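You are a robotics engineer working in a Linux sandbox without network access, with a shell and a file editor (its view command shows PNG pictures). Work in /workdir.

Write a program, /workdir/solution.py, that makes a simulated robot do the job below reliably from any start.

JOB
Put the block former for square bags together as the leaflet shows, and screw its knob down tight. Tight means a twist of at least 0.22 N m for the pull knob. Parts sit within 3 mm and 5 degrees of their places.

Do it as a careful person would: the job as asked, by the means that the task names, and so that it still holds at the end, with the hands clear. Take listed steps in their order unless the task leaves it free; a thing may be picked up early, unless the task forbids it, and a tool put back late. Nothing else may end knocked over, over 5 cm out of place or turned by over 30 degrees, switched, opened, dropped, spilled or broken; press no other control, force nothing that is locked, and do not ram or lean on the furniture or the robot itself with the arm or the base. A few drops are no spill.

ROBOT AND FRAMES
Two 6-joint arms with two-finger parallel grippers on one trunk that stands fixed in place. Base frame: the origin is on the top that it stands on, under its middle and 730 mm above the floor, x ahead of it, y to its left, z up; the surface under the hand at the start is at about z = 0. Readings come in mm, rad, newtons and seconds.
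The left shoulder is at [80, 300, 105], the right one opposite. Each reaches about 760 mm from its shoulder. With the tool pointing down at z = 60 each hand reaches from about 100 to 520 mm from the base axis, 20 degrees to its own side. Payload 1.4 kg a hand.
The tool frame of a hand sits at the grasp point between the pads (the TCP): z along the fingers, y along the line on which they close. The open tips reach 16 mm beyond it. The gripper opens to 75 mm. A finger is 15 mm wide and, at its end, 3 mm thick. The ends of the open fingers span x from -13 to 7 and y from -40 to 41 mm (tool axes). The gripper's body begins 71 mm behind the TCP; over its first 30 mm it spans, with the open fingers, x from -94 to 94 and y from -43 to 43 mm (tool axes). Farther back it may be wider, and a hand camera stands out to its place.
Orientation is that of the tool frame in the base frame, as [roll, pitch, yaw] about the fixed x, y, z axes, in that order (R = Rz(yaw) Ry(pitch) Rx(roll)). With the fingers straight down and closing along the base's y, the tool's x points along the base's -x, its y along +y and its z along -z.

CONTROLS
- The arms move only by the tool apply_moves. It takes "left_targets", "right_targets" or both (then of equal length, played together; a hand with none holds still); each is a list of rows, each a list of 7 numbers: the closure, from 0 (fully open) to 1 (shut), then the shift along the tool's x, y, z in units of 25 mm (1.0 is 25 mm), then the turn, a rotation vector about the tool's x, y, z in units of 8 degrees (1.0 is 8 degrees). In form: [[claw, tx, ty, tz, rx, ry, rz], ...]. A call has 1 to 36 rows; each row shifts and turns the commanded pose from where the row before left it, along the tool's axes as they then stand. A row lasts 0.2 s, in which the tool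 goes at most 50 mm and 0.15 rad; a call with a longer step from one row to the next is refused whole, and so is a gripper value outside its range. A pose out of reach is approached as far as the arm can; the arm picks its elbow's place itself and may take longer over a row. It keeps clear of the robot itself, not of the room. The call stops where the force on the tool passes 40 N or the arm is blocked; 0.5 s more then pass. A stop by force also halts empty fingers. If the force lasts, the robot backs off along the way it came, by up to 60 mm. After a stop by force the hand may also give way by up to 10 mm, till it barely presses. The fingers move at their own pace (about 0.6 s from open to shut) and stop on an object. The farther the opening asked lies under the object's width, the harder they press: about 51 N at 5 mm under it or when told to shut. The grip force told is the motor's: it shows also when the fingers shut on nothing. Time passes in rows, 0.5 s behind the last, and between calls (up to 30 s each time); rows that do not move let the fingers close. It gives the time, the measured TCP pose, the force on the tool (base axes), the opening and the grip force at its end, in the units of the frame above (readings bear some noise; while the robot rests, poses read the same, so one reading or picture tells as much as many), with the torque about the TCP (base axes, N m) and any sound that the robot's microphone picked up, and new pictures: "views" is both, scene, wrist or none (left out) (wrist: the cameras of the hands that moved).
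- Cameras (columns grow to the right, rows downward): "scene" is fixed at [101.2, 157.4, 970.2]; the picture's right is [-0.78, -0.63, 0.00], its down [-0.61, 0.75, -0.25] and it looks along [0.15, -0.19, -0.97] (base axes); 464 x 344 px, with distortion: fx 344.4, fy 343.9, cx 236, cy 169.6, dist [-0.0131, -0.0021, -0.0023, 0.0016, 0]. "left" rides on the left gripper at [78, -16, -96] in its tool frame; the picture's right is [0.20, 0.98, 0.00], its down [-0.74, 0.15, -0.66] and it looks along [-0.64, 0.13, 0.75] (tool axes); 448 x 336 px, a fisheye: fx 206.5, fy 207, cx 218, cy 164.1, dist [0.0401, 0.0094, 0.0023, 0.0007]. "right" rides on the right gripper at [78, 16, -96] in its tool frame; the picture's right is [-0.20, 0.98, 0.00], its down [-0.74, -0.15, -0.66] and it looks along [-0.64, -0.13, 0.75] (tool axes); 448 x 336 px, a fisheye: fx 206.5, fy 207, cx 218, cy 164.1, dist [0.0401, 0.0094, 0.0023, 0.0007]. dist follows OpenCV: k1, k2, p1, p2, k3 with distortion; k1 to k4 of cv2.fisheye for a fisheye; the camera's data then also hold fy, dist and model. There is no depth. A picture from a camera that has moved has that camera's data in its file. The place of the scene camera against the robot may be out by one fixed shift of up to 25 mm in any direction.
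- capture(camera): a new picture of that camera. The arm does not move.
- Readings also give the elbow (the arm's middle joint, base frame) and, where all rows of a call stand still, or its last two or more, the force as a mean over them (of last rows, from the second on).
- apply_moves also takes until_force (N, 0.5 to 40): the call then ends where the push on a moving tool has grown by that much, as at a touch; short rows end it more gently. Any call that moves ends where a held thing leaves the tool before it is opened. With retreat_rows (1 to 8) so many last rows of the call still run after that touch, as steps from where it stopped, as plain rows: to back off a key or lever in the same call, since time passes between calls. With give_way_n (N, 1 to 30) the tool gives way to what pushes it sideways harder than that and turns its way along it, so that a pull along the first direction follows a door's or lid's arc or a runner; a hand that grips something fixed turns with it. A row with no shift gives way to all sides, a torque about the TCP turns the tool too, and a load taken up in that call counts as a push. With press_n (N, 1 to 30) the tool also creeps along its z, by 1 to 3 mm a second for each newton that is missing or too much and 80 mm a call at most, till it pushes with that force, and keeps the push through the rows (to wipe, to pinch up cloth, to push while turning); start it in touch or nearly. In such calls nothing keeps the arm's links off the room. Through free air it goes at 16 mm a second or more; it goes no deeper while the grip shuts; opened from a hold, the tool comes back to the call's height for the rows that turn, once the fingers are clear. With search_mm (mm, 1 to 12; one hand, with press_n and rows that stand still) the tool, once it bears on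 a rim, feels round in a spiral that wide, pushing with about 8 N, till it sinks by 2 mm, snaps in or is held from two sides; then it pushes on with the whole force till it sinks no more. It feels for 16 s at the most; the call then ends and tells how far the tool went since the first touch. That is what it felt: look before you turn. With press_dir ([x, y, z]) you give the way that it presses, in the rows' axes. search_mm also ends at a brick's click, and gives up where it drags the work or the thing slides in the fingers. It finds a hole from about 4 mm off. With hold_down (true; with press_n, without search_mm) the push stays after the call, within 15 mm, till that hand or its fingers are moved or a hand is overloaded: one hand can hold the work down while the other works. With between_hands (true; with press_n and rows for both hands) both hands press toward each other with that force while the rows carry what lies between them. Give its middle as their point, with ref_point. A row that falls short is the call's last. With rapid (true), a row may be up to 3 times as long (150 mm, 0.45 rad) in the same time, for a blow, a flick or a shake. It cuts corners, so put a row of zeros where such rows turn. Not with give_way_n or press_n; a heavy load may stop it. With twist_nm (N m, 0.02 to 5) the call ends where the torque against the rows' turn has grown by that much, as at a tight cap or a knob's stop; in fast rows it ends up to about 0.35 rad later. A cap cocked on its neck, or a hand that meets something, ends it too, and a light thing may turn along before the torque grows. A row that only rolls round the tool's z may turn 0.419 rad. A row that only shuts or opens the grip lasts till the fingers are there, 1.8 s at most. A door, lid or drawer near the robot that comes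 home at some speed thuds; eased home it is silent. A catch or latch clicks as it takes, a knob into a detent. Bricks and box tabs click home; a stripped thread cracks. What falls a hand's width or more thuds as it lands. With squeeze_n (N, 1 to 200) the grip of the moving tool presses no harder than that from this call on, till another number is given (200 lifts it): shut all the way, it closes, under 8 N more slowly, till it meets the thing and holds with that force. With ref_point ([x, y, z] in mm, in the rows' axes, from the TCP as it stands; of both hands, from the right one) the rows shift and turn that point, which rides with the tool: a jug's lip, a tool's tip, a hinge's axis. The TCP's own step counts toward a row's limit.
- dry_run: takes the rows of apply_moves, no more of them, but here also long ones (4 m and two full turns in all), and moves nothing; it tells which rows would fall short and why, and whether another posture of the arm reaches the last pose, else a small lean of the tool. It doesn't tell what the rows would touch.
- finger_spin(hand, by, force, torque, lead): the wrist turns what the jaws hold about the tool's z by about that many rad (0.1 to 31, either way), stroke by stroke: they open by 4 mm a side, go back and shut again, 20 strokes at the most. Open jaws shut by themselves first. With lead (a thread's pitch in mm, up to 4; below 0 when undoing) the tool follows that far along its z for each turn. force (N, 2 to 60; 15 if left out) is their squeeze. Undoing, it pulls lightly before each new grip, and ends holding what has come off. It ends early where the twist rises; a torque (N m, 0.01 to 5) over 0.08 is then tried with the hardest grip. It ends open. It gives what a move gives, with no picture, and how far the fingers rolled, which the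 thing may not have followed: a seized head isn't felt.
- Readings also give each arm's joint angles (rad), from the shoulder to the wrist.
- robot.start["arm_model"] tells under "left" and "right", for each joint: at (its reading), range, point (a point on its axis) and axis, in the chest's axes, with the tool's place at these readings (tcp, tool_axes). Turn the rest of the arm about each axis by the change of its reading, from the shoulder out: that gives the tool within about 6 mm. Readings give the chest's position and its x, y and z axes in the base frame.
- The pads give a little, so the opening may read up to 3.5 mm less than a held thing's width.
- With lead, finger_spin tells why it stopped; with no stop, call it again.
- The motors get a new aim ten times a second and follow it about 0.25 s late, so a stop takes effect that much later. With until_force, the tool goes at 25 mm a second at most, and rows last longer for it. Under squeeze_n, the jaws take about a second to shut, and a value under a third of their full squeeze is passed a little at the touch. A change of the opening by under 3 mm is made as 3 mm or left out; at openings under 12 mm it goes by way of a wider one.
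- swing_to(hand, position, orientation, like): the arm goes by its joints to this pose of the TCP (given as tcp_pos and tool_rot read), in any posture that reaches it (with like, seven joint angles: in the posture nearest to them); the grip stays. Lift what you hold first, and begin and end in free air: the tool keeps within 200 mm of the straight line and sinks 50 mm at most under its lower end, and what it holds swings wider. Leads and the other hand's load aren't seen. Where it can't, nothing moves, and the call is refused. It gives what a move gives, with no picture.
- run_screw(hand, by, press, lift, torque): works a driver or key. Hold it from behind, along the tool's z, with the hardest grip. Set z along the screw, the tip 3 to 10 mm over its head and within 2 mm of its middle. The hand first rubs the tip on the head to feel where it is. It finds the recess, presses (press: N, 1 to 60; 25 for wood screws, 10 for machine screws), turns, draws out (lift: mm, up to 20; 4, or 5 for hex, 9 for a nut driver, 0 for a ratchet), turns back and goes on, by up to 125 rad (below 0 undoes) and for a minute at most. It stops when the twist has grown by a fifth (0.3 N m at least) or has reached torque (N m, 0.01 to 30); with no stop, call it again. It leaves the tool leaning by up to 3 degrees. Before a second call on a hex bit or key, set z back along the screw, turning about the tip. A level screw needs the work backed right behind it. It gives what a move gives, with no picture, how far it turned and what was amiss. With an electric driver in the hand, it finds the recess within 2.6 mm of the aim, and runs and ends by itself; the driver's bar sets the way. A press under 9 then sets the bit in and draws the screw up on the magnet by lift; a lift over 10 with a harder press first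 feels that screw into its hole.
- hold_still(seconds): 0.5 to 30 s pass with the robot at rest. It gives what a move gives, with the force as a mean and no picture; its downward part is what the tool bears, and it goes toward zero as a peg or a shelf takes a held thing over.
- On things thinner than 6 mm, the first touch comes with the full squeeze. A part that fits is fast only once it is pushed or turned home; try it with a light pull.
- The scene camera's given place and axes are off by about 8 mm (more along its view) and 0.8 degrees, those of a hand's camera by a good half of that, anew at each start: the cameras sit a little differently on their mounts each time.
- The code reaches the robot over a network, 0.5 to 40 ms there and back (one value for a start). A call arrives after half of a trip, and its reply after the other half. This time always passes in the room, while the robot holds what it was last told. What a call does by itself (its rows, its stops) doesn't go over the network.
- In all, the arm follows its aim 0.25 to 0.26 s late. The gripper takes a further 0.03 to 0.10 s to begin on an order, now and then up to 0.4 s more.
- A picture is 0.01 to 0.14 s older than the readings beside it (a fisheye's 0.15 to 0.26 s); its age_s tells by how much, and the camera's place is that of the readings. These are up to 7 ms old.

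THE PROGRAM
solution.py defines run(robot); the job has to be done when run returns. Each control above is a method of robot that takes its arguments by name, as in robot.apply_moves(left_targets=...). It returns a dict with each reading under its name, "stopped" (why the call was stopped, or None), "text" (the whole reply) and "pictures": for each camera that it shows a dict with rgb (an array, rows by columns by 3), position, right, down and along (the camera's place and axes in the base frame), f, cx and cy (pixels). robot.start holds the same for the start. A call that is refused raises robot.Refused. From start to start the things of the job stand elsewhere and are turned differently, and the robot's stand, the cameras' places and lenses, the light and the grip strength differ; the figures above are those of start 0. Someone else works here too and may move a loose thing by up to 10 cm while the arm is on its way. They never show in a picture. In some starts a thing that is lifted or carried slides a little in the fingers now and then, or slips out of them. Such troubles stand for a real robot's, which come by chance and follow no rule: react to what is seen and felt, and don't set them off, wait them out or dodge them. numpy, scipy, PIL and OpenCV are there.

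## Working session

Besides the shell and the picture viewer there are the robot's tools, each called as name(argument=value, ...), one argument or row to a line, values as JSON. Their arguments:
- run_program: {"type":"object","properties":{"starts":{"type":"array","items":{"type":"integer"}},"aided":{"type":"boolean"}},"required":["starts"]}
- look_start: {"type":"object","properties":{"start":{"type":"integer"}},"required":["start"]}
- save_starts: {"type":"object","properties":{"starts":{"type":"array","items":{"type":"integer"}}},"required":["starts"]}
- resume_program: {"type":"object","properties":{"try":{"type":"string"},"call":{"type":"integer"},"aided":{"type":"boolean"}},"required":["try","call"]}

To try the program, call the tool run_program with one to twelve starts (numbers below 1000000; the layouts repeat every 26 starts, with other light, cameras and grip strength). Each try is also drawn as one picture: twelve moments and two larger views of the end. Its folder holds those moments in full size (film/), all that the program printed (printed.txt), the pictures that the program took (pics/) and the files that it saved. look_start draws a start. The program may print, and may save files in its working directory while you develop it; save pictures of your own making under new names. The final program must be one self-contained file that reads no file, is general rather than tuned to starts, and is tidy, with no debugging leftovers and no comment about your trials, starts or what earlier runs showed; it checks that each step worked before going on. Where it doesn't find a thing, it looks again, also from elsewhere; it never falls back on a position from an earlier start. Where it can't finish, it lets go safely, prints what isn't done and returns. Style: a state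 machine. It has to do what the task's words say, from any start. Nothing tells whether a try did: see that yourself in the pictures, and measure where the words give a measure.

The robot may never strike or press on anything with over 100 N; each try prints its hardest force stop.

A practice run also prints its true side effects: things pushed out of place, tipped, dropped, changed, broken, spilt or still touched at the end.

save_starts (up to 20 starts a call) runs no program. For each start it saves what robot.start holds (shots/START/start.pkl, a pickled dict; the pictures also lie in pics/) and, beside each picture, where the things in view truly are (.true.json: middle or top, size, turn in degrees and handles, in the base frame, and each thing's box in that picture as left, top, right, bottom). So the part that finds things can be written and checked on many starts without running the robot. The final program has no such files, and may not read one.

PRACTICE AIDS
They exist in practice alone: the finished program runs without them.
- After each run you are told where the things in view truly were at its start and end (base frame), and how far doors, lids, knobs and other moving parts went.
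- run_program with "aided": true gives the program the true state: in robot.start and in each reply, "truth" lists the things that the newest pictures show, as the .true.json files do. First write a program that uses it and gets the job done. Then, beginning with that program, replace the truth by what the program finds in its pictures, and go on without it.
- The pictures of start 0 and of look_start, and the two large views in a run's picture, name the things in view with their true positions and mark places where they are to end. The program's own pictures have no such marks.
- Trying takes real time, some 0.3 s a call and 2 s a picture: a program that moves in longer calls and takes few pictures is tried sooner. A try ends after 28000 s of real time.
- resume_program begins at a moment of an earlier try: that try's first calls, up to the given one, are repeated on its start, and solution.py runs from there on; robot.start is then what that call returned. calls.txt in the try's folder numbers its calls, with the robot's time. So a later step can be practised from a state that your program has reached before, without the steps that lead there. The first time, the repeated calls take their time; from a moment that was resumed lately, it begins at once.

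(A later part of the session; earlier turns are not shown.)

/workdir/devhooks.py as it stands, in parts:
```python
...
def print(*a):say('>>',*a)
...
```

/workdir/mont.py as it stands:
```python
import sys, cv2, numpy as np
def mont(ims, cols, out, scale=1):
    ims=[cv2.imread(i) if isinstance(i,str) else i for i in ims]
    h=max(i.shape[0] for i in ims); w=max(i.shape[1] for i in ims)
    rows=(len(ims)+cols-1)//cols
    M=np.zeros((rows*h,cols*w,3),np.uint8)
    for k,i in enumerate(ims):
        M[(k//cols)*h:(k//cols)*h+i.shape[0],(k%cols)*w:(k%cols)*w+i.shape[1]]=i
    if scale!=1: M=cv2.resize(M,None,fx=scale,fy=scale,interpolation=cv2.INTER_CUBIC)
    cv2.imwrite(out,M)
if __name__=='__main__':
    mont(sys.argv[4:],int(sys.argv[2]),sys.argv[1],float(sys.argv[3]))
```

```bash
cd /workdir && cat src/j_job.py; cat devload.py devhooks.py tmp/exp.py solution.py
```

```text
# ----------------------------------------------------------------------------
# The job, as a state machine: each state does one thing, checks it and names the next
# ----------------------------------------------------------------------------
# Postures (bearing, radius, height, lean, roll) from which the hand cameras look over the table
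HIGH_VIEWS = [(-35, 230, 335, 42), (5, 230, 335, 42), (45, 230, 335, 42)]
LOW_VIEWS = [(35, 230, 280, 30), (60, 190, 190, 10, 30), (10, 200, 205, 14), (-10, 230, 280, 30),
             (-35, 200, 205, 14), (-20, 200, 190, 15, 80)]
PARKED = HIGH_VIEWS[0]
GAP = 4.0
MOST_TROUBLES = 25
THREAD_PITCH = 1.25
KNOB_GRIP, KNOB_OPENING = aimed((0, 0, 25), 0.0, 16 * DEG), 56.0
# N m: what the wrist reads while the knob runs free, and the twist beyond that which is aimed for
IDLE_TWIST, TIGHT_TWIST = 0.12, 0.42


class Job:
    def __init__(self, robot):
        self.rig = Rig(robot)
        self.scene = Scene(self.rig)
        self.planner = Planner(self.scene)
        self.move, self.arm, self.part = None, None, None
        self.troubles = self.misses = 0

    def run(self, state):
        while state:
            state = self.step(state)

    def step(self, state):
        try:
            return state()
        except Trouble as trouble:
            print(f'{state.__name__}: {trouble}')
            self.troubles += 1
            return self.recover if self.troubles <= MOST_TROUBLES else None

    # Moving about
    def travel(self, arm, goal):
        arm.get_in_step()
        path = Room(self.scene, arm).route(goal)
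        path[-1] = goal + arm.lead_for(goal - ([arm.joints] + path)[-2])
        arm.follow([joints for joints in path for _ in range(2)], pace=24.0 if arm.load else 30.0)

    def park(self, arm):
        goal = arm.posture(*PARKED)
        if np.abs(goal - arm.joints).max() > 0.15:
            self.travel(arm, goal)

    def rise(self, arm):
        """Straight up from where the hand starts, before anything is known of the room."""
        tool = arm.tool()
        heights = np.linspace(15, PARKED[2] - tool[2, 3], 9)
        arm.follow([arm.eased(shift(z=height) @ tool) for height in heights] + [arm.posture(*PARKED)])

    def back_off(self, arm):
        tool = arm.tool()
        arm.follow([arm.eased(tool @ shift(z=-back)) + arm.lead.mean(0) for back in (NEAR / 2, NEAR, HOVER)], pace=16.0)

    def best_turn(self, frame, rise=LIFT):
        """Of the poses that the part's symmetry makes equal, the one that suits the chosen grasp."""
        room = Room(self.scene, self.arm, [part for part in self.scene.parts if part is not self.part], with_other=False)
        costs = grasp_costs(room, self.part.kind, frame, [self.move.grasp], rise).ravel()
        return (frame @ alike(self.part.kind))[costs.argmin()], np.isfinite(costs.min())

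    # Finding the parts
    def survey(self):
        scene = self.scene
        scene.sights = [Sight(arm, self.rig.robot.start['pictures'][arm.side]) for arm in self.rig.arms]
        for arm in self.rig.arms:
            self.rise(arm)
        for arm in self.rig.arms:
            sights = []
            for view in HIGH_VIEWS:
                arm.follow([arm.posture(*view)])
                sights.append(Sight(arm, arm.picture()))
            arm.follow([arm.posture(*PARKED)])
            if not any(scene.measure_mount(sight) for sight in sights[1:] + sights[:1]):
                print(f'the {arm.side} camera could not be checked against the fingers')
            scene.sights += sights
        scene.find_leaflet()
        for sight in scene.sights:
            scene.study(sight)
        scene.find_leaflet()
        scene.map_table()
        self.look_around(LOW_VIEWS)
        self.planner.choose_site()
        return self.plan

    def look_around(self, views):
        for arm in self.rig.arms:
            self.park(arm.other)
            for view in views:
                goal = arm.posture(*view)
                if arm.chain.slack(goal) > 0.02 and Room(self.scene, arm).clearance(goal[None], arm.opening)[0, 0] > 12:
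                    self.travel(arm, goal)
                    self.scene.sights.append(self.scene.look(arm, search=True))
        self.scene.map_table()
        self.scene.sights = []

    def plan(self):
        wanted = [seat.kind for name, seat in SEATS.items() if name not in self.scene.seated]
        if not wanted:
            return self.finish
        if not self.scene.loose(wanted[0]):
            return self.seek
        self.move = self.planner.next_move(wanted[0])
        self.arm, self.part, self.misses = self.move.arm, self.move.part, 0
        print(f'the {self.arm.side} hand takes the {self.part.kind} to ' + ('its seat' if self.move.seat else 'a free spot'))
        return self.approach

    def seek(self):
        self.look_around(HIGH_VIEWS + LOW_VIEWS)
        raise Trouble('a part had to be looked for')

    # Taking a part
    def approach(self):
        arm, part, grasp = self.arm, self.part, self.move.grasp
        self.park(arm.other)
        arm.set_opening(grasp.opening)
        part.frame = planned = self.best_turn(part.frame)[0]
        self.travel(arm, arm.eased(planned @ grasp.tool @ shift(z=-HOVER)))
        part.nearest = np.inf
        sight = self.scene.look(arm, search=True)
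        if part not in self.scene.parts:
            return self.plan
        if part.sight is not sight:
            self.planner.shunned[part, arm, id(grasp)] += 1
            raise Trouble(f'the {part.kind} is not seen where it should be')
        moved = step_between(planned, part.frame)
        as_planned = length(moved[:3]) < 20 and length(moved[3:]) < 18 * DEG and self.best_turn(part.frame)[1]
        return self.grasp if as_planned else self.plan

    def grasp(self):
        arm, part, grasp = self.arm, self.part, self.move.grasp
        self.planner.shunned[part, arm, id(grasp)] += 0.5
        arm.creep([part.frame @ grasp.tool @ shift(z=-back) for back in (NEAR + 15, NEAR)], pace=10.0)
        if self.scene.look(arm) is not part.sight:
            raise Trouble(f'the {part.kind} is no longer seen')
        goal = part.frame @ grasp.tool
        if not arm.creep([goal @ shift(z=-back) for back in (26, 15, 6, 0)], give=7.0):
            raise Trouble(f'the hand met something on its way to the {part.kind}')
        arm.set_opening(0.0)
        if not -5.0 < arm.opening - grasp.width < 4.0:
            raise Trouble(f'the jaws did not shut on the {part.kind} as they should')
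        self.scene.take(part, arm)
        tool = arm.tool()
        arm.creep([shift(z=height) @ tool for height in (14, 28)], learning=0.01, pace=8.0)
        self.check_load()
        return self.bring if self.move.seat not in (None, 'sole') else self.set_down

    def check_load(self):
        if self.scene.look(self.arm) is not self.part.sight:
            raise Trouble(f'the {self.part.kind} is not seen in the hand')

    # Setting a part down on the table
    def set_down(self):
        arm, part = self.arm, self.part
        spot = self.best_turn(self.planner.site if self.move.seat else self.move.spot)[0]
        self.travel(arm, arm.eased(shift(z=28) @ spot @ inverse(part.frame)))
        self.check_load()
        goal = spot @ inverse(part.frame)
        arm.creep([shift(z=height) @ goal for height in (16, 9, 3)], learning=0.008)
        arm.creep([shift(z=-3) @ goal], learning=0.0)
        return self.release

    def release(self):
        arm, part, name = self.arm, self.part, self.move.seat
        arm.relax()
        arm.set_opening(self.move.grasp.opening)
        self.scene.let_go(arm, name)
        if name:
            part.frame = most_like(part.kind, part.frame, self.planner.site @ SEATS[name].place)
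            self.scene.jostle(3.0, 2.0)
        self.back_off(arm)
        if self.scene.look(arm) is not part.sight:
            raise Trouble(f'the {part.kind} is not seen where it was put')
        if name:
            self.planner.site = self.scene.seated['sole'].frame
        return self.plan

    # Fitting a part into its seat
    def seat_frame(self):
        seat = SEATS[self.move.seat]
        return self.scene.seated[seat.anchor].frame @ inverse(SEATS[seat.anchor].place) @ seat.place @ self.seat_turn

    def over_seat(self, height, along=0.0, aside=0.0):
        """The tool pose that holds the part this far from its seat."""
        return self.seat_frame() @ shift(along, aside, height) @ inverse(self.part.frame)

    def bring(self):
        arm, seat = self.arm, SEATS[self.move.seat]
        self.seat_turn = np.eye(4)
        frame = self.seat_frame()
        self.seat_turn = inverse(frame) @ self.best_turn(frame, seat.slide + 12)[0]
        room = Room(self.scene, arm)

        def ease(aside):
            joints = np.nan_to_num(arm.solve(self.over_seat(seat.slide + 12, aside=aside)))
            return min(arm.chain.slack(joints), 0.15) + min(room.clearance(joints[None], arm.opening, self.part)[0, 0], 15) / 100

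        aside = max((60.0, -60.0), key=ease)
        self.scene.jostle(1.5, 1.0)
        for height in (seat.slide + 30, seat.slide + 12):
            self.travel(arm, arm.eased(self.over_seat(height, aside=aside)))
            self.check_load()
        return self.align

    def align(self):
        arm, seat = self.arm, SEATS[self.move.seat]
        outward = 1.3 * (seat.kind in ('filler', 'gusset'))
        arm.creep([self.over_seat(seat.slide + 14, outward)], pace=14.0)
        for _ in range(6):
            arm.settle(self.over_seat(seat.slide + GAP, outward), 0.5, self.part.frame[:3, 3])
            self.check_load()
            if arm.miss(self.over_seat(seat.slide + GAP, outward), self.part.frame[:3, 3]) < 0.8:
                break
        return self.start_thread if seat.kind == 'knob' else self.insert

    def insert(self):
        arm, seat, foot = self.arm, SEATS[self.move.seat], self.part.frame[:3, 3]
        outward = 1.3 * (seat.kind in ('filler', 'gusset'))
        entry = seat.slide - np.array([2, 7, 12, 18])
        heights = [*entry[entry > 5], *np.arange(entry[-1] - 13, 8, -13.0), 3, -2, -7]
        poses = [self.over_seat(height, outward * np.interp(seat.slide - height, (8, 40), (1, -0.5))) for height in heights]
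        lead = arm.lead.copy()
        arm.creep(poses[:4], foot, 4.0, 0.001, 2.0) and arm.creep(poses[4:], foot, 5.0, 0.002)
        arm.lead[:] = lead
        left = self.part.where()[2, 3] - seat.place[2, 3]
        print(f'the {seat.kind} stopped {left:.1f} mm over its seat')
        return self.try_again if left > seat.slide - 14 else self.release

    # Screwing the knob down
    def on_knob(self, angle, height=None):
        """The tool pose that holds the knob, turned by this angle about the stud."""
        height = max(SEATS['knob'].slide - 0.5 - THREAD_PITCH * self.wound / (2 * np.pi), 0) if height is None else height
        return self.seat_frame() @ upright(0, 0, angle, height) @ self.grip

    def swing(self):
        """The angles of the longest clockwise stroke that the arm can make with ease."""
        angles = np.arange(360, -360, -6) * DEG
        joints = np.nan_to_num(self.arm.solve(np.array([self.on_knob(angle) for angle in angles])))
        gaps = Room(self.scene, self.arm, self.scene.loose()).clearance(joints, KNOB_OPENING)[:, 0]
        able = (self.arm.chain.slack(joints) > 0.09) & (gaps > 10)
        runs = [angles[run] for run in np.split(np.arange(len(able)), np.flatnonzero(np.diff(able)) + 1) if able[run[0]]]
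        if not runs:
            raise Trouble('the knob cannot be turned where the former stands')
        run = min(runs, key=lambda run: abs(run.mean()))
        spare = max(len(run) - 24, 0) // 2
        return run[spare:len(run) - spare]

    def start_thread(self):
        """Set the knob on the stud and turn it; if the thread has taken, it holds against a light pull."""
        arm, top = self.arm, SEATS['knob'].slide
        self.grip, self.wound = inverse(self.part.frame), 0.0
        arm.creep([self.on_knob(0, top + gap) for gap in (2, -1, -3)], learning=0.001, pace=2.0)
        angles = np.linspace(0, min(self.swing()[-1], -20 * DEG), 12)
        arm.sweep([self.on_knob(angle, top - 1) for angle in angles], push=4.0)
        arm.relax()
        before = arm.tool()
        arm.creep([shift(z=7) @ before], learning=0.0)
        if arm.tool()[2, 3] - before[2, 3] > 4.0:
            return self.try_again
        arm.creep([before], learning=0.0)
        self.let_knob_go()
        self.scene.let_go(arm, 'knob')
        self.grip, self.wound, self.misses = KNOB_GRIP, -angles[-1], 0
        return self.wind

    def let_knob_go(self):
        self.arm.relax()
        self.arm.set_opening(KNOB_OPENING)
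        self.arm.get_in_step()

    def grip_knob(self, angle):
        """Swing the open jaws back round the knob, see where the former now stands, and shut them."""
        arm = self.arm
        now = yaw_of(inverse(self.seat_frame()) @ arm.tool() @ inverse(self.grip))
        now = angle - (angle - now + 1) % (2 * np.pi) + 1
        arm.sweep([shift(z=2) @ self.on_knob(each) for each in np.linspace(now, angle, 14)])
        self.scene.jostle(2.0, 3.0)
        if self.scene.look(arm) is not self.scene.seated['cover'].sight:
            raise Trouble('the former is not seen under the hand')
        arm.settle(self.on_knob(angle), 1.5, np.zeros(3))
        arm.set_opening(0.0)
        if abs(arm.opening - self.move.grasp.width) > 3:
            raise Trouble('the jaws did not shut on the knob')

    def wind(self):
        """One stroke of the knob; the twist rises when it comes down on the cover."""
        angles = self.swing()
        self.grip_knob(angles[0])
        try:
            self.arm.sweep([self.on_knob(angle) for angle in angles], push=3.0, twist_nm=0.16)
            snug = self.arm.twist > IDLE_TWIST + 0.14
        except Stopped:
            snug = True
        self.wound += abs(wrap(angles[0] - yaw_of(inverse(self.seat_frame()) @ self.arm.tool() @ inverse(self.grip))))
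        self.let_knob_go()
        if self.wound > 2 * np.pi * (SEATS['knob'].slide / THREAD_PITCH + 3):
            raise Trouble('the knob turns without coming down')
        return self.tighten if snug else self.wind

    def tighten(self):
        """Bearing down keeps the former from turning along until the twist is high enough."""
        arm, angles = self.arm, self.swing()
        angle, push = angles[len(angles) // 3], 10.0
        self.grip_knob(angle)
        for _ in range(12):
            arm.sweep([self.on_knob(angle - step * DEG) for step in range(4)], push)
            angle -= 3 * DEG
            if arm.twist > IDLE_TWIST + TIGHT_TWIST:
                break
            push = min(push + 2.5, 25.0)
        twist = arm.twist - IDLE_TWIST
        self.let_knob_go()
        if twist < TIGHT_TWIST:
            return self.wind
        print(f'the knob is tight, with a twist of {twist:.2f} N m')
        self.back_off(arm)
        return self.finish

    def try_again(self):
        seat = SEATS[self.move.seat]
        self.misses += 1
        self.arm.creep([shift(z=10) @ self.arm.tool()])
        self.scene.jostle(3.0, 2.0)
        if self.misses > 3:
            raise Trouble(f'the {seat.kind} does not go in')
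        return self.bring

    def recover(self):
        return None

    def finish(self):
        return None


def run(robot):
    job = Job(robot)
    job.run(job.survey)
import glob,pickle,sys,time
sys.path.insert(0,'/workdir')
for _f in sorted(glob.glob('/workdir/src/*.py')):exec(compile(open(_f).read(),_f,'exec'))
np.set_printoptions(linewidth=200,suppress=True,precision=2)
NM={'former sole':'sole','core block':'core','filler block':'filler','gusset block':'gusset','cover plate':'cover','pull knob':'knob'}
from mont import mont
PAL=dict(table=(160,90,30),sole=(255,255,255),core=(90,190,255),filler=(30,30,200),gusset=(0,200,0),cover=(0,255,255),knob=(255,0,255))
def classim(p):return sum(v[...,None]*np.float32(PAL[k]) for k,v in p.shares.items()).astype(np.uint8)
import os,builtins
_T0=time.time();_LAY=pickle.load(open('/workdir/tmp/layouts.pkl','rb'))
DEV=dict(n=0,truth=None,t=0,calls=0,save=True,verbose=True)
def say(*a):
    with open('log.txt','a') as f:builtins.print('[%d t%.0f]'%(DEV['calls'],DEV['t']),*a,file=f)
def print(*a):say('>>',*a)
_call=Rig.call
def call(self,control,**k):
    r=_call(self,control,**k);DEV['calls']+=1;DEV['t']=r['t'];DEV['last']=r
    if r.get('pictures') and r.get('truth') is not None:DEV['truth']=r['truth']
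    if r['stopped'] or r.get('sound') or r.get('sounds') or 'heard' in r['text'] or 'sound' in r['text']:say('REPLY',control,r['stopped'],[l for l in r['text'].split('\n') if 'sound' in l or 'heard' in l or 'stop' in l])
    return r
Rig.call=call
_follow=Scene.follow;_locate=Sight.locate
def locate(self,*a,**k):
    m=_locate(self,*a,**k);DEV['m']=m;return m
Sight.locate=locate
def follow(self,sight,part,cs):
    DEV['m']=None;_follow(self,sight,part,cs);m=DEV['m']
    if m is not None and (part.holder or part.seat or m.range<260):DEV.setdefault('log',[]).append('%s%s%s s%.2f c%.2f u%.0f'%(part.kind[:3],'*' if part.holder else '=' if part.seat else '','' if part.sight is sight else ' FAIL',m.support,m.colour,m.surprise))
Scene.follow=follow
_look=Scene.look;_pic=Arm.picture
def picture(self):
    p=_pic(self);DEV['pic']=p;return p
Arm.picture=picture
def draw(scene,s,rgb):
    im=cv2.resize(np.ascontiguousarray(rgb[...,::-1]),None,fx=2,fy=2,interpolation=cv2.INTER_CUBIC)
    im=np.clip(im*min(2.5,140/max(np.median(im),1)),0,255).astype(np.uint8)
    for p in scene.parts:
        v=EdgeView(s,p.shape,s.frame_of(p),scene.bodies(s,p)+[s.own_hand()])
        for x in v.pixels:cv2.circle(im,tuple(int(round((c*2+.5)*4)) for c in x),4,(0,255,0) if p.sight is s else (0,0,255),-1,cv2.LINE_AA,2)
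    return im
def look(self,arm,search=False):
    DEV['log']=[];s=_look(self,arm,search);DEV['n']+=1
    if DEV['save']:cv2.imwrite('dbg_%03d.jpg'%DEV['n'],draw(self,s,DEV['pic']['rgb']),[cv2.IMWRITE_JPEG_QUALITY,85])
    extra=''
    if DEV.get('dump',True) and JOB.move:pickle.dump(dict(pic=DEV['pic'],cast=arm.cast,opening=arm.opening,mount=arm.mount(),camera=s.camera(),parts=[(p.kind,s.frame_of(p),p.holder is arm,p.seat,p.sight is s) for p in self.parts],truth=DEV['truth']),open('look_%03d.pkl'%DEV['n'],'wb'))
    if arm.load is not None and DEV['truth'] and JOB.move.seat not in(None,'sole'):
        an=self.seated[SEATS[JOB.move.seat].anchor]
        def tr(p):
            c=[t for t in DEV['truth'] if NM.get(t['name'])==p.kind]
            return min(c,key=lambda t:length(p.middle()-t['centre'])) if c else None
        a,b=tr(an),tr(arm.load)
        if a and b and length((arm.load.middle()-an.middle())[:2])<130:
            Rm=an.frame[:3,:3].T;dy=a['yaw']*DEG-yaw_of(an.frame);Rt=Rm@rotation((0,0,-wrap(dy,SYMMETRY[an.kind])))
            extra='est %s yaw %.1f | true %s yaw %.0f tilt %s'%((Rm@(arm.load.middle()-an.middle())).round(1),wrap(yaw_of(arm.load.where())-yaw_of(an.frame),np.pi)/DEG,(Rt@(np.array(b['centre'])-a['centre'])).round(1),(b['yaw']-a['yaw']+90)%180-90,b['tilt'])
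    if DEV['verbose']:say('look',DEV['n'],arm.side[0],', '.join(DEV['log']),extra)
    return s
Scene.look=look
_settle=Arm.settle
def settle(self,goal,tol,point):
    DEV['gl']=[];DEV['point']=point;_settle(self,goal,tol,point)
    if DEV['verbose']:say('  settle miss %.1f'%self.miss(goal,point),' '.join('%g,%g,%g'%tuple(g) for g in DEV['gl']))
Arm.settle=settle
_creep=Arm.creep;_glide=Arm.glide
def glide(self,goal,*a,**k):
    _glide(self,goal,*a,**k);p=DEV.get('point',np.zeros(3));DEV.setdefault('gl',[]).append((carry(self.tool(),p)-carry(self.tool(goal),p)).round(1).tolist())
Arm.glide=glide
def creep(self,poses,point=np.zeros(3),*a,**k):
    DEV['gl']=[];DEV['point']=point;r=_creep(self,poses,point,*a,**k)
    if DEV['verbose']:say('  creep',r,len(poses),' '.join('%g,%g,%g'%tuple(g) for g in DEV['gl']))
    return r
Arm.creep=creep
_send=Arm.send;JL=[]
def send(self,rows,**k):
    b=self.joints;r=_send(self,rows,**k);JL.append(dict(side=self.side,before=b,after=self.joints,cmd=self.chain.solve(self.command),rows=len(rows),load=self.load and self.load.kind,tau=self.chain.gravity(self.joints),call=DEV['calls'],force=r[self.side+'_force'],moment=r[self.side+'_moment']));return r
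Arm.send=send

import types
_mod=types.ModuleType('devjob');sys.modules['devjob']=_mod
for _k,_v in list(globals().items()):
    if isinstance(_v,type) and _k in('Job','Rig','Arm','Chain','Belief','Scene','Part','Planner','Shape','Grasp','Move','Seat','Match','EdgeView','Picture','Sight'):
        _v.__module__='devjob';setattr(_mod,_k,_v)
class _P(pickle.Pickler):
    def persistent_id(self,o):
        if o is DEV.get('robot'):return 'robot'
        if isinstance(o,Sight):return 'none'
        if isinstance(o,Picture):return 'overview'
        if isinstance(o,Shape):
            for k,v in SHAPES.items():
                if v is o:return 'shape:'+k
class _U(pickle.Unpickler):
    def persistent_load(self,i):
        if i.startswith('shape:'):return SHAPES[i[6:]]
        if i=='overview':return Picture(DEV['overview'],colour_cast(DEV['overview']['rgb']))
        return DEV['robot'] if i=='robot' else None
def load_job(name,call,robot=None):
    DEV['robot']=robot or object();f=sorted(glob.glob('/workdir/runs/%s/job_%03d_*.pkl'%(name,call)))[-1]
    DEV['overview']=pickle.load(open('/workdir/runs/%s/overview.pkl'%name,'rb'))
    job,state,n=_U(open(f,'rb')).load();DEV['calls']=call;DEV['n']=n
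    return job,getattr(job,state)
_step=Job.step
def step(self,state):
    DEV['steps']=DEV.get('steps',0)+1
    if state.__name__!='survey':_P(open('job_%03d_%03d_%s.pkl'%(DEV['calls'],DEV['steps'],state.__name__),'wb')).dump((self,state.__name__,DEV['n']))
    if DEV['verbose']:say('STATE',state.__name__)
    return _step(self,state)
Job.step=step
def begin(robot):
    global JOB
    DEV['robot']=robot
    if robot.start['t']>0.5:
        name,call=open('/workdir/tmp/resume.txt').read().split()[:2];JOB,state=load_job(name,int(call),robot)
    else:
        JOB=Job(robot);state=JOB.survey;DEV['overview']=robot.start['pictures']['scene']
    pickle.dump(DEV['overview'],open('overview.pkl','wb'))
    return JOB,state
def run(robot):
    job,state=begin(robot)
    try:job.run(state)
    finally:pickle.dump(JL,open('joints.pkl','wb'))
    say('real %.0f s cpu %.0f'%(time.time()-_T0,time.process_time()))
def wind(self):return None
Job.wind=wind
exec(open('/workdir/devload.py').read())
exec(open('/workdir/devhooks.py').read())
exec(open('/workdir/tmp/exp.py').read())
```

View /workdir/tmp/a.png

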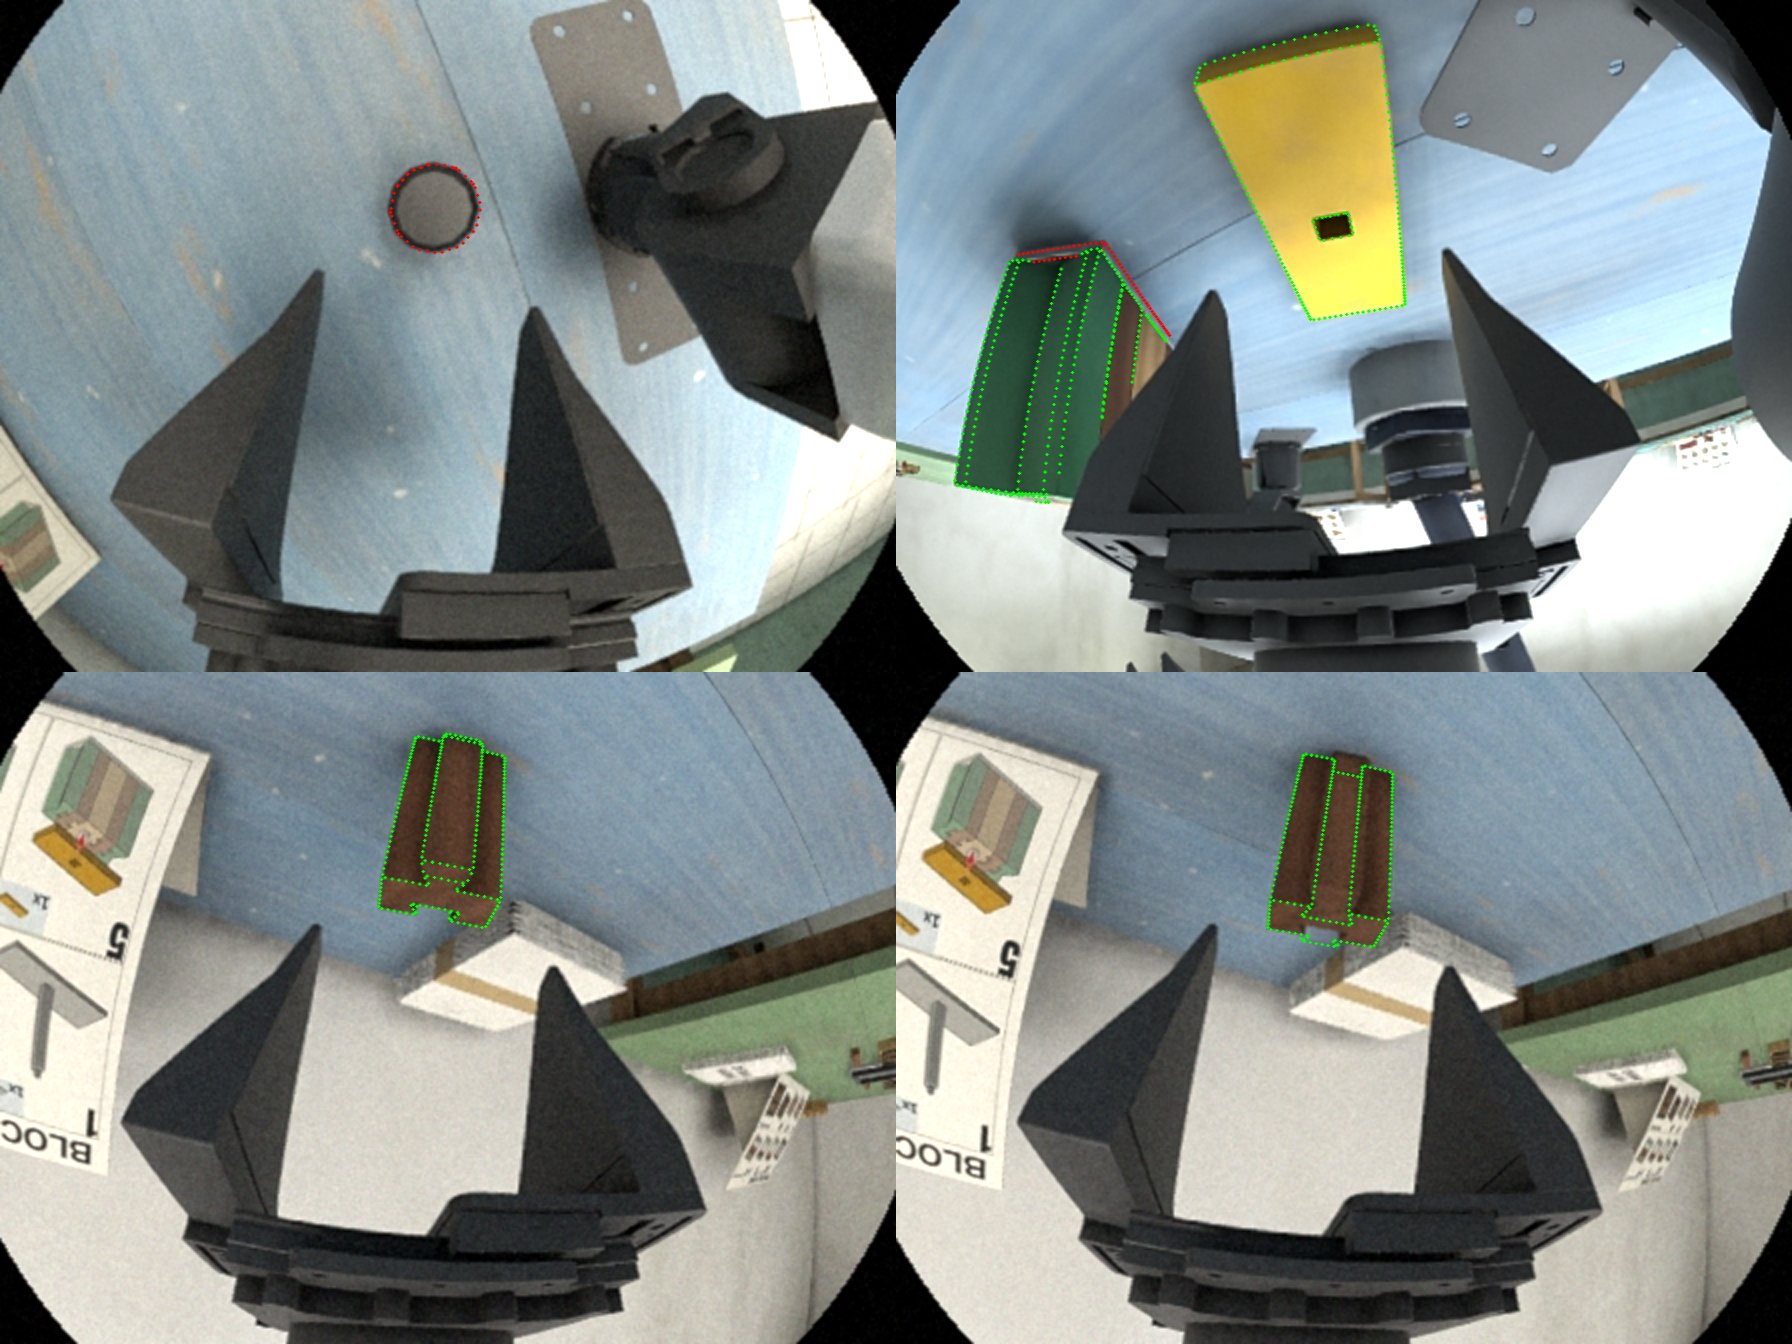

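```bash
cd /workdir && ls runs | tr '\n' ' ' ; echo; ls runs/023_start41 | grep -v -E '^(dbg|look|job)_' ; cat runs/023_start41/printed.txt | tail -30; du -sh runs; df -h . | tail -1; nproc; for s in 32 35 43; do echo == $s; tail -8 runs/023_start$s/log.txt | cut -c1-250; done
```

```text
002_start1 004_start0 005_start26 006_start13 007_start7 008_start19 009_start0 010_start0 011_start0 011_start10 011_start25 012_start12 012_start14 012_start16 012_start17 012_start19 012_start20 012_start21 012_start24 012_start4 012_start5 012_start7 012_start8 013_start0 014_start0 014_start2 015_start0 015_start10 015_start2 016_start1 016_start5 016_start7 016_start8 017_start1 018_start1 019_start1 020_start1 021_start1 022_start1 023_start29 023_start30 023_start32 023_start35 023_start37 023_start38 023_start39 023_start40 023_start41 023_start42 023_start43 023_start44 
calls.txt
film
film.png
joints.pkl
log.txt
overview.pkl
pics
printed.txt
solution.py
1.8G	runs
/dev/vda        252G  3.3G   78G   4% /
2
== 32
[397 t636]   creep True 4 0.6,0.2,1.7 0.2,0.5,-0.1 -1,0.9,-0.8 0.7,0.3,1
[400 t639]   creep True 2 -0.4,-0.6,-1.1 -1.1,-0.6,0
[401 t640] look 103 r gus* s0.85 c0.94 u2 
[401 t640] STATE bring
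[402 t645] REPLY apply_moves stopped in row 22 (right hand): the held thing left the tool; the commanded pose is now the measured one ['heard: thud', 'stopped in row 22 (right hand): the held thing left the tool; the commanded pose is now the measure
[402 t645] >> bring: the right arm stopped: stopped in row 22 (right hand): the held thing left the tool; the commanded pose is now the measured one
[402 t645] STATE recover
[402 t645] real 705 s cpu 132
== 35
[50 t114]   creep True 4 0.6,-0.1,-1 0.1,0.6,-0.5 1.6,-0.4,2.2 -0.8,0.1,1.1
[53 t118]   creep True 2 -1.8,3.8,-6.2 0.5,0.6,-1.1
[54 t119] look 13 l sol* s0.90 c0.97 u0, fil s0.92 c0.93 u4 
[54 t119] STATE set_down
[55 t122] REPLY apply_moves stopped in row 8 (left hand): the held thing left the tool; the commanded pose is now the measured one ['stopped in row 8 (left hand): the held thing left the tool; the commanded pose is now the measured one']
[55 t122] >> set_down: the left arm stopped: stopped in row 8 (left hand): the held thing left the tool; the commanded pose is now the measured one
[55 t122] STATE recover
[55 t122] real 189 s cpu 33
== 43
[359 t599]   creep True 4 -0.2,-0.3,-0.5 1.4,-0.6,-0.1 -0.2,0.1,-0.4 -1.2,-0.1,0.6
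[362 t604]   creep True 2 0.4,-0.9,0.3 0.1,-0.5,-0.1
[363 t604] look 70 l cov* s0.92 c0.97 u0, gus= s0.75 c0.98 u6, sol= FAIL s0.31 c-0.19 u4, gus= s0.89 c0.98 u0 
[363 t604] STATE bring
[364 t608] REPLY apply_moves stopped in row 8 (left hand): the held thing left the tool; the commanded pose is now the measured one ['stopped in row 8 (left hand): the held thing left the tool; the commanded pose is now the measured one']
[364 t608] >> bring: the left arm stopped: stopped in row 8 (left hand): the held thing left the tool; the commanded pose is now the measured one
[364 t608] STATE recover
[364 t608] real 682 s cpu 54
```

```bash
cd /workdir && cat tmp/plan.py tmp/wall.py; cat tmp/surv.py; python3 -c "
import pickle,json
s=pickle.load(open('shots/0/start.pkl','rb'));print(s['arm_model']['left']['range'])
L=pickle.load(open('tmp/layouts.pkl','rb'));print(type(L));print(L[0])"
```

```text
exec(open('/workdir/tmp/surv.py').read().split("if __name__")[0])
D=pickle.load(open('runs/011_start0/log.pkl','rb'))
def make(s):
    r=R();r.start=D['start'];rig=Rig(r);sc=Scene(rig)
    for a in rig.arms:a.joints=a.posture(-35,230,335,42)
    sc.cluttered[:]=False
    for t in LAY[s]:
        F=upright(*t['centre'][:2],t['yaw']*DEG)
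        if t['name']=='leaflet':sc.leaflet=F
        elif t['name'] in NM:p=Part(NM[t['name']],F);rig.belief.enrol(p,doubt_on_table(1,1));sc.parts.append(p)
        else:sc.cluttered|=(np.abs(carry(inverse(F),TABLE_CELLS))[...,:2]<(135,105)).all(-1)
    return rig,sc
def desc(g):
    z=g.tool[:3,2];return 'l%.0f%s%s'%(np.degrees(np.arccos(-z[2])),'x' if abs(g.tool[0,1])>.7 else '','n' if g.opening-g.width<14 else '')
def go(s):
    rig,sc=make(s);P=Planner(sc);t=time.time();out=[]
    try:
        P.choose_site();out.append('site %s %.0f (%.1fs)'%(P.site[:2,3],yaw_of(P.site)/DEG,time.time()-t))
        for _ in range(25):
            todo=[x.kind for n,x in SEATS.items() if n not in sc.seated]
            if not todo:break
            m=P.next_move(todo[0]);c=P.pick_costs(m.part)[rig.arms.index(m.arm),[g is m.grasp for g in grasps_for(m.part.kind)].index(True)]
            out.append('%s%s:%s%s c%.0f'%('' if m.seat else 'RELAY ',m.part.kind[:3],m.arm.side[0],desc(m.grasp),c))
            if m.seat:m.part.frame=P.site@SEATS[m.seat].place;m.part.seat=m.seat;sc.seated[m.seat]=m.part
            else:m.part.frame=m.spot
    except Trouble as e:out.append('TROUBLE '+str(e))
    print(s,' | '.join(out),'%.0fs'%(time.time()-t),flush=True)
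if __name__=='__main__':
    from multiprocessing import Pool
    Pool(2).map(go,[int(a) for a in sys.argv[1:]] or range(26),1)
exec(open('/workdir/devload.py').read())
LAY=pickle.load(open('tmp/layouts.pkl','rb'))
ims=[]
G=np.stack(np.meshgrid(np.arange(1100,-400,-5.),np.arange(1000,-1000,-5.),0.,indexing='ij'),-1)[:,:,0]
px=lambda p:(int((1000-p[1])/5),int((1100-p[0])/5))
for s in range(26):
    st=pickle.load(open(f'shots/{s}/start.pkl','rb'))
    L=[t for t in LAY[s] if t['name']=='leaflet'][0]
    print(s,L['centre'][:2],L['yaw'],[(t['centre'][:2],t['yaw']) for t in LAY[s] if 'bag' in t['name']],st['left_tcp_pos'],st['right_tcp_pos'])
    im=np.zeros(G.shape[:2]+(3,),np.uint8)
    for c in('scene','left','right'):
        d=st['pictures'][c];p=Picture(d,colour_cast(d['rgb']));q=p.project(carry(inverse(p.told_pose),G));ok=p.inside(q)&(carry(inverse(p.told_pose),G)[...,2]>0)
        tab=ok&(p.look_up(p.shares['table'],q)>0.7)
        if c=='scene':im[ok]=(90,90,90);im[tab]=(200,120,40)
        else:im[tab]=im[tab]//2+np.uint8((0,120,0) if c=='left' else (0,0,120))
    for b in((60,300),(60,-300),(0,0)):cv2.circle(im,px(b),6,(255,255,255),1)
    F=upright(*L['centre'][:2],L['yaw']*DEG);cv2.polylines(im,[np.int32([px(p) for p in carry(F,at_height(rectangle(-210,210,-96,96),0))])],True,(0,255,255))
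    cv2.putText(im,str(s),(5,25),0,0.8,(255,255,255),2);ims.append(im)
mont(ims,6,'tmp/a.png',0.8)
exec(open('/workdir/devload.py').read())
LAY=pickle.load(open('tmp/layouts.pkl','rb'));NM2=NM
class R:pass
def report(sc,s):
    T=[t for t in LAY[s%26] if t['name'] in NM];out=[];used=set()
    for t in T:
        c=[(length(p.middle()[:2]-t['centre'][:2]),i) for i,p in enumerate(sc.parts) if p.kind==NM[t['name']]]
        if not c or min(c)[0]>45:out.append('MISS '+NM[t['name']]+str(t['centre'][:2]));continue
        d,i=min(c);p=sc.parts[i];used.add(i);out.append('%s %.0f/%.0f'%(p.kind[:3],d,wrap(yaw_of(p.frame)-t['yaw']*DEG,SYMMETRY[p.kind])/DEG))
    out+=['EXTRA %s %s t%d'%(p.kind,p.middle().round(),p.trust) for i,p in enumerate(sc.parts) if i not in used]
    return ', '.join(out)
def leaf(sc,s):
    L=[t for t in LAY[s%26] if t['name']=='leaflet'][0];return np.round([*(sc.leaflet[:2,3]-L['centre'][:2]),wrap(yaw_of(sc.leaflet)-L['yaw']*DEG)/DEG])
def go(d):
    s=int(d.split('start')[-1]);D=pickle.load(open(d+'/log.pkl','rb'));r=R();r.start=D['start'];rig=Rig(r);sc=Scene(rig);t0=time.time();ok=[]
    def sight(e):
        a=rig.arms[e['side']=='right'];a.joints,a.opening=e['joints'],e['opening'];S=Sight(a,e['pic']);sc.sights.append(S);return S
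    for a in rig.arms:sc.sights.append(Sight(a,r.start['pictures'][a.side]))
    for e in D['log']:
        if e['tag'][2]>300:
            S=sight(e)
            if e['tag'][0]==5:ok.append(sc.measure_mount(S))
    sc.find_leaflet();l0=leaf(sc,s);t1=time.time()
    for S in sc.sights:sc.study(S)
    sc.find_leaflet();l1=leaf(sc,s)
    for e in D['log']:
        if e['tag'][2]<=300:sc.study(sight(e))
    sc.find_leaflet()
    print(s,ok,l0,l1,leaf(sc,s),'%.0fs %.0fs'%(t1-t0,time.time()-t1),'\n   ',report(sc,s),flush=True)
    return sc
if __name__=='__main__':
    ds=sorted(glob.glob('runs/01[12]_start*'))
    if len(sys.argv)>1:ds=[d for d in ds if d.split('start')[-1] in sys.argv[1:]]
    from multiprocessing import Pool
    def f(d):go(d)
    Pool(2).map(f,ds,1)
[[-2.58309, 3.01942], [-1.53589, 2.05949], [0.0, 0.0], [0.03491, 3.05433], [-1.53589, 1.53589], [0.03491, 3.10669], [-2.05949, 2.05949]]
<class 'dict'>
[{'name': 'former sole', 'centre': [186.0, -58.0, 63.0], 'size': [139.0, 50.0, 125.0], 'yaw': -83.0, 'tilt': 0, 'foot_top_z': [0.0, 125.0]}, {'name': 'core block', 'centre': [280.0, -177.0, 50.0], 'size': [54.0, 50.0, 100.0], 'yaw': 150.0, 'tilt': 0, 'foot_top_z': [0.0, 100.0]}, {'name': 'filler block', 'centre': [274.0, 230.0, 50.0], 'size': [32.0, 50.0, 100.0], 'yaw': 112.0, 'tilt': 0, 'foot_top_z': [0.0, 100.0], 'box': [91, -88, 203, -4]}, {'name': 'gusset block', 'centre': [350.0, 202.0, 50.0], 'size': [26.0, 50.0, 100.0], 'yaw': -175.0, 'tilt': 0, 'foot_top_z': [0.0, 100.0], 'box': [37, 4, 168, 83]}, {'name': 'filler block', 'centre': [291.0, -5.0, 50.0], 'size': [32.0, 50.0, 100.0], 'yaw': 29.0, 'tilt': 0, 'foot_top_z': [0.0, 100.0]}, {'name': 'gusset block', 'centre': [366.0, -283.0, 50.0], 'size': [26.0, 50.0, 100.0], 'yaw': -76.0, 'tilt': 0, 'foot_top_z':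 [0.0, 100.0]}, {'name': 'cover plate', 'centre': [475.0, -171.0, 6.0], 'size': [139.0, 50.0, 12.0], 'yaw': -176.0, 'tilt': 0, 'foot_top_z': [0.0, 12.0], 'box': [-33, 96, -9, 142]}, {'name': 'pull knob', 'centre': [493.0, 184.0, 18.0], 'size': [38.0, 38.0, 35.0], 'yaw': 100.0, 'tilt': 0, 'foot_top_z': [0.0, 35.0], 'box': [104, 133, 134, 163]}, {'name': 'banded white bag stack', 'centre': [660.0, 510.0, 19.0], 'size': [210.0, 150.0, 38.0], 'yaw': 2.0, 'tilt': 0, 'foot_top_z': [0.0, 38.0], 'box': [248, 201, 356, 249]}, {'name': 'leaflet', 'centre': [661.0, -37.0, 133.0], 'size': [420.0, 193.0, 265.0], 'yaw': -89.0, 'tilt': 0, 'foot_top_z': [0.0, 265.0], 'box': [-33, 126, 133, 368]}]
```

```bash
cd /workdir && cat > tmp/ends.py <<'E'
import pickle,glob,sys,numpy as np
NM={'former sole':'sole','core block':'core','filler block':'filler','gusset block':'gusset','cover plate':'cover','pull knob':'knob'}
def rel(truth):
    s=[t for t in truth if t['name']=='former sole']
    if not s:return ''
    s=s[0];a=np.radians(s['yaw']);R=np.array([[np.cos(a),np.sin(a)],[-np.sin(a),np.cos(a)]]);out=[]
    for t in truth:
        if t['name'] in NM and t is not s:
            d=R@(np.array(t['centre'][:2])-s['centre'][:2])
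            if abs(d[0])<75 and abs(d[1])<15 and t['centre'][2]>53:out.append((d[0],'%s(%.0f,%.0f,%.0f|%.0f)'%(NM[t['name']][:3],d[0],d[1],t['centre'][2],(t['yaw']-s['yaw']+90)%180-90)))
    return ' '.join(o[1] for o in sorted(out))
if __name__=='__main__':
  for d in sys.argv[1:]:
    print(d);last=None
    for f in sorted(glob.glob(d+'/look_*.pkl')):
        L=pickle.load(open(f,'rb'))
        if any(p[2] for p in L['parts']):continue
        r=rel(L['truth'] or [])
        if r and r.count('(')!=last:print('  ',f[-7:-4],r);last=r.count('(')
E
python3 tmp/ends.py runs/023_start{29,30,37,39,40,41,44} | cut -c1-150; tail -3 runs/023_start42/calls.txt | cut -c1-600
```

```text
runs/023_start29
   027 cor(1,1,56|0)
   037 fil(-34,0,56|0) cor(1,1,56|0)
   044 fil(-35,1,56|1) cor(0,1,56|1) fil(35,1,56|0)
   055 gus(-57,1,56|0) fil(-36,1,56|0) cor(0,1,56|0) fil(35,1,56|0)
   068 gus(-57,1,56|0) fil(-36,1,56|0) cor(0,1,56|1) fil(36,1,56|0) gus(58,1,56|1)
   076 gus(-57,1,56|0) fil(-36,1,56|0) cor(0,1,56|1) cov(0,1,112|1) fil(36,1,56|0) gus(58,1,56|1)
runs/023_start30
   032 cor(1,-0,56|0)
   040 cor(1,-0,56|0) fil(36,-1,56|0)
   048 fil(-35,-2,56|0) cor(-0,-1,56|0) fil(36,-1,56|0)
   058 fil(-35,-2,56|0) cor(-0,-1,56|0) fil(36,-1,56|0) gus(58,-1,56|0)
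   068 gus(-56,-1,56|0) fil(-35,-1,56|0) cor(-0,-1,56|0) fil(36,-1,56|0) gus(58,-1,56|0)
   076 gus(-56,-1,56|0) fil(-35,-1,56|0) cor(-0,-1,56|0) cov(0,0,112|1) fil(36,-1,56|0) gus(58,-1,56|0)
runs/023_start37
   021 cor(0,0,56|-1)
   028 cor(1,-0,56|-1) fil(36,-1,56|-1)
   037 fil(-35,-1,56|-1) cor(-0,-1,56|-1) fil(36,-1,56|-1)
   046 fil(-35,-1,56|-1) cor(-0,-1,56|-1) fil(36,-1,56|-1) gus(58,-1,56|-1)
   067 gus(-58,-2,56|1) fil(-36,-1,56|1) cor(-1,-1,56|1) fil(35,-0,56|-1) gus(57,-1,56|-1)
   075 gus(-58,-2,56|1) fil(-36,-1,56|1) cor(-1,-1,56|1) cov(0,0,112|1) fil(35,-0,56|-1) gus(57,-1,56|-1)
runs/023_start39
   026 cor(1,0,56|0)
   034 fil(-34,0,56|0) cor(1,0,56|0)
   041 fil(-35,0,56|1) cor(0,0,56|1) fil(36,-0,56|1)
   048 gus(-57,0,56|1) fil(-35,0,56|2) cor(1,1,56|0) fil(36,1,56|1)
   060 gus(-57,-1,56|1) fil(-35,-1,56|2) cor(1,0,56|0) fil(36,-0,56|0) gus(58,0,56|0)
   068 gus(-57,-1,56|1) fil(-35,-1,56|2) cov(0,0,112|1) cor(1,0,56|0) fil(36,-0,56|0) gus(58,0,56|0)
runs/023_start40
   023 cor(1,0,56|0)
   034 cor(1,1,56|0) fil(37,1,56|0)
   050 fil(-35,1,56|-1) cor(0,0,56|-1) fil(36,-1,56|0)
   058 gus(-56,1,56|-1) fil(-35,1,56|0) cor(0,0,56|0) fil(37,0,56|0)
   070 gus(-56,1,56|-1) fil(-35,1,56|0) cor(0,0,56|0) fil(37,0,56|0) gus(59,-1,56|0)
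   078 gus(-56,1,56|-1) fil(-35,1,56|0) cor(0,0,56|0) cov(1,-1,112|0) fil(37,0,56|0) gus(59,-1,56|0)
runs/023_start41
   023 cor(1,-0,56|0)
   031 cor(0,0,56|-1) fil(35,-0,56|-1)
   038 fil(-36,-0,56|-1) cor(-1,-1,56|0) fil(35,-0,56|-1)
   049 gus(-57,-8,56|8) fil(-36,-4,56|8) cor(0,0,56|7) fil(35,5,56|7)
   056 gus(-57,-8,56|8) fil(-36,-4,56|8) cor(0,0,56|7) fil(35,3,56|7) gus(57,7,56|7)
   067 gus(-57,-8,56|8) fil(-36,-4,56|8) cor(0,0,56|6) cov(0,0,112|6) fil(35,3,56|7) gus(57,7,56|7)
runs/023_start44
   029 cor(0,0,56|0)
   040 fil(-34,1,56|0) cor(0,0,56|0)
   052 fil(-35,0,56|-1) cor(1,-0,56|0) fil(37,-0,56|0)
   068 fil(-35,0,56|-1) cor(1,-0,56|0) fil(37,-0,56|0) gus(59,-1,56|0)
   077 gus(-56,1,56|-1) fil(-35,0,56|-1) cor(1,-0,56|-1) fil(37,-0,56|-1) gus(59,-1,56|-1)
   085 gus(-56,1,56|-1) fil(-35,0,56|-1) cov(0,0,112|-1) cor(1,-0,56|-1) fil(37,-0,56|-1) gus(59,-1,56|-1)
319 537.0 s apply_moves
320 537.7 s apply_moves
321 539.1 s apply_moves
```

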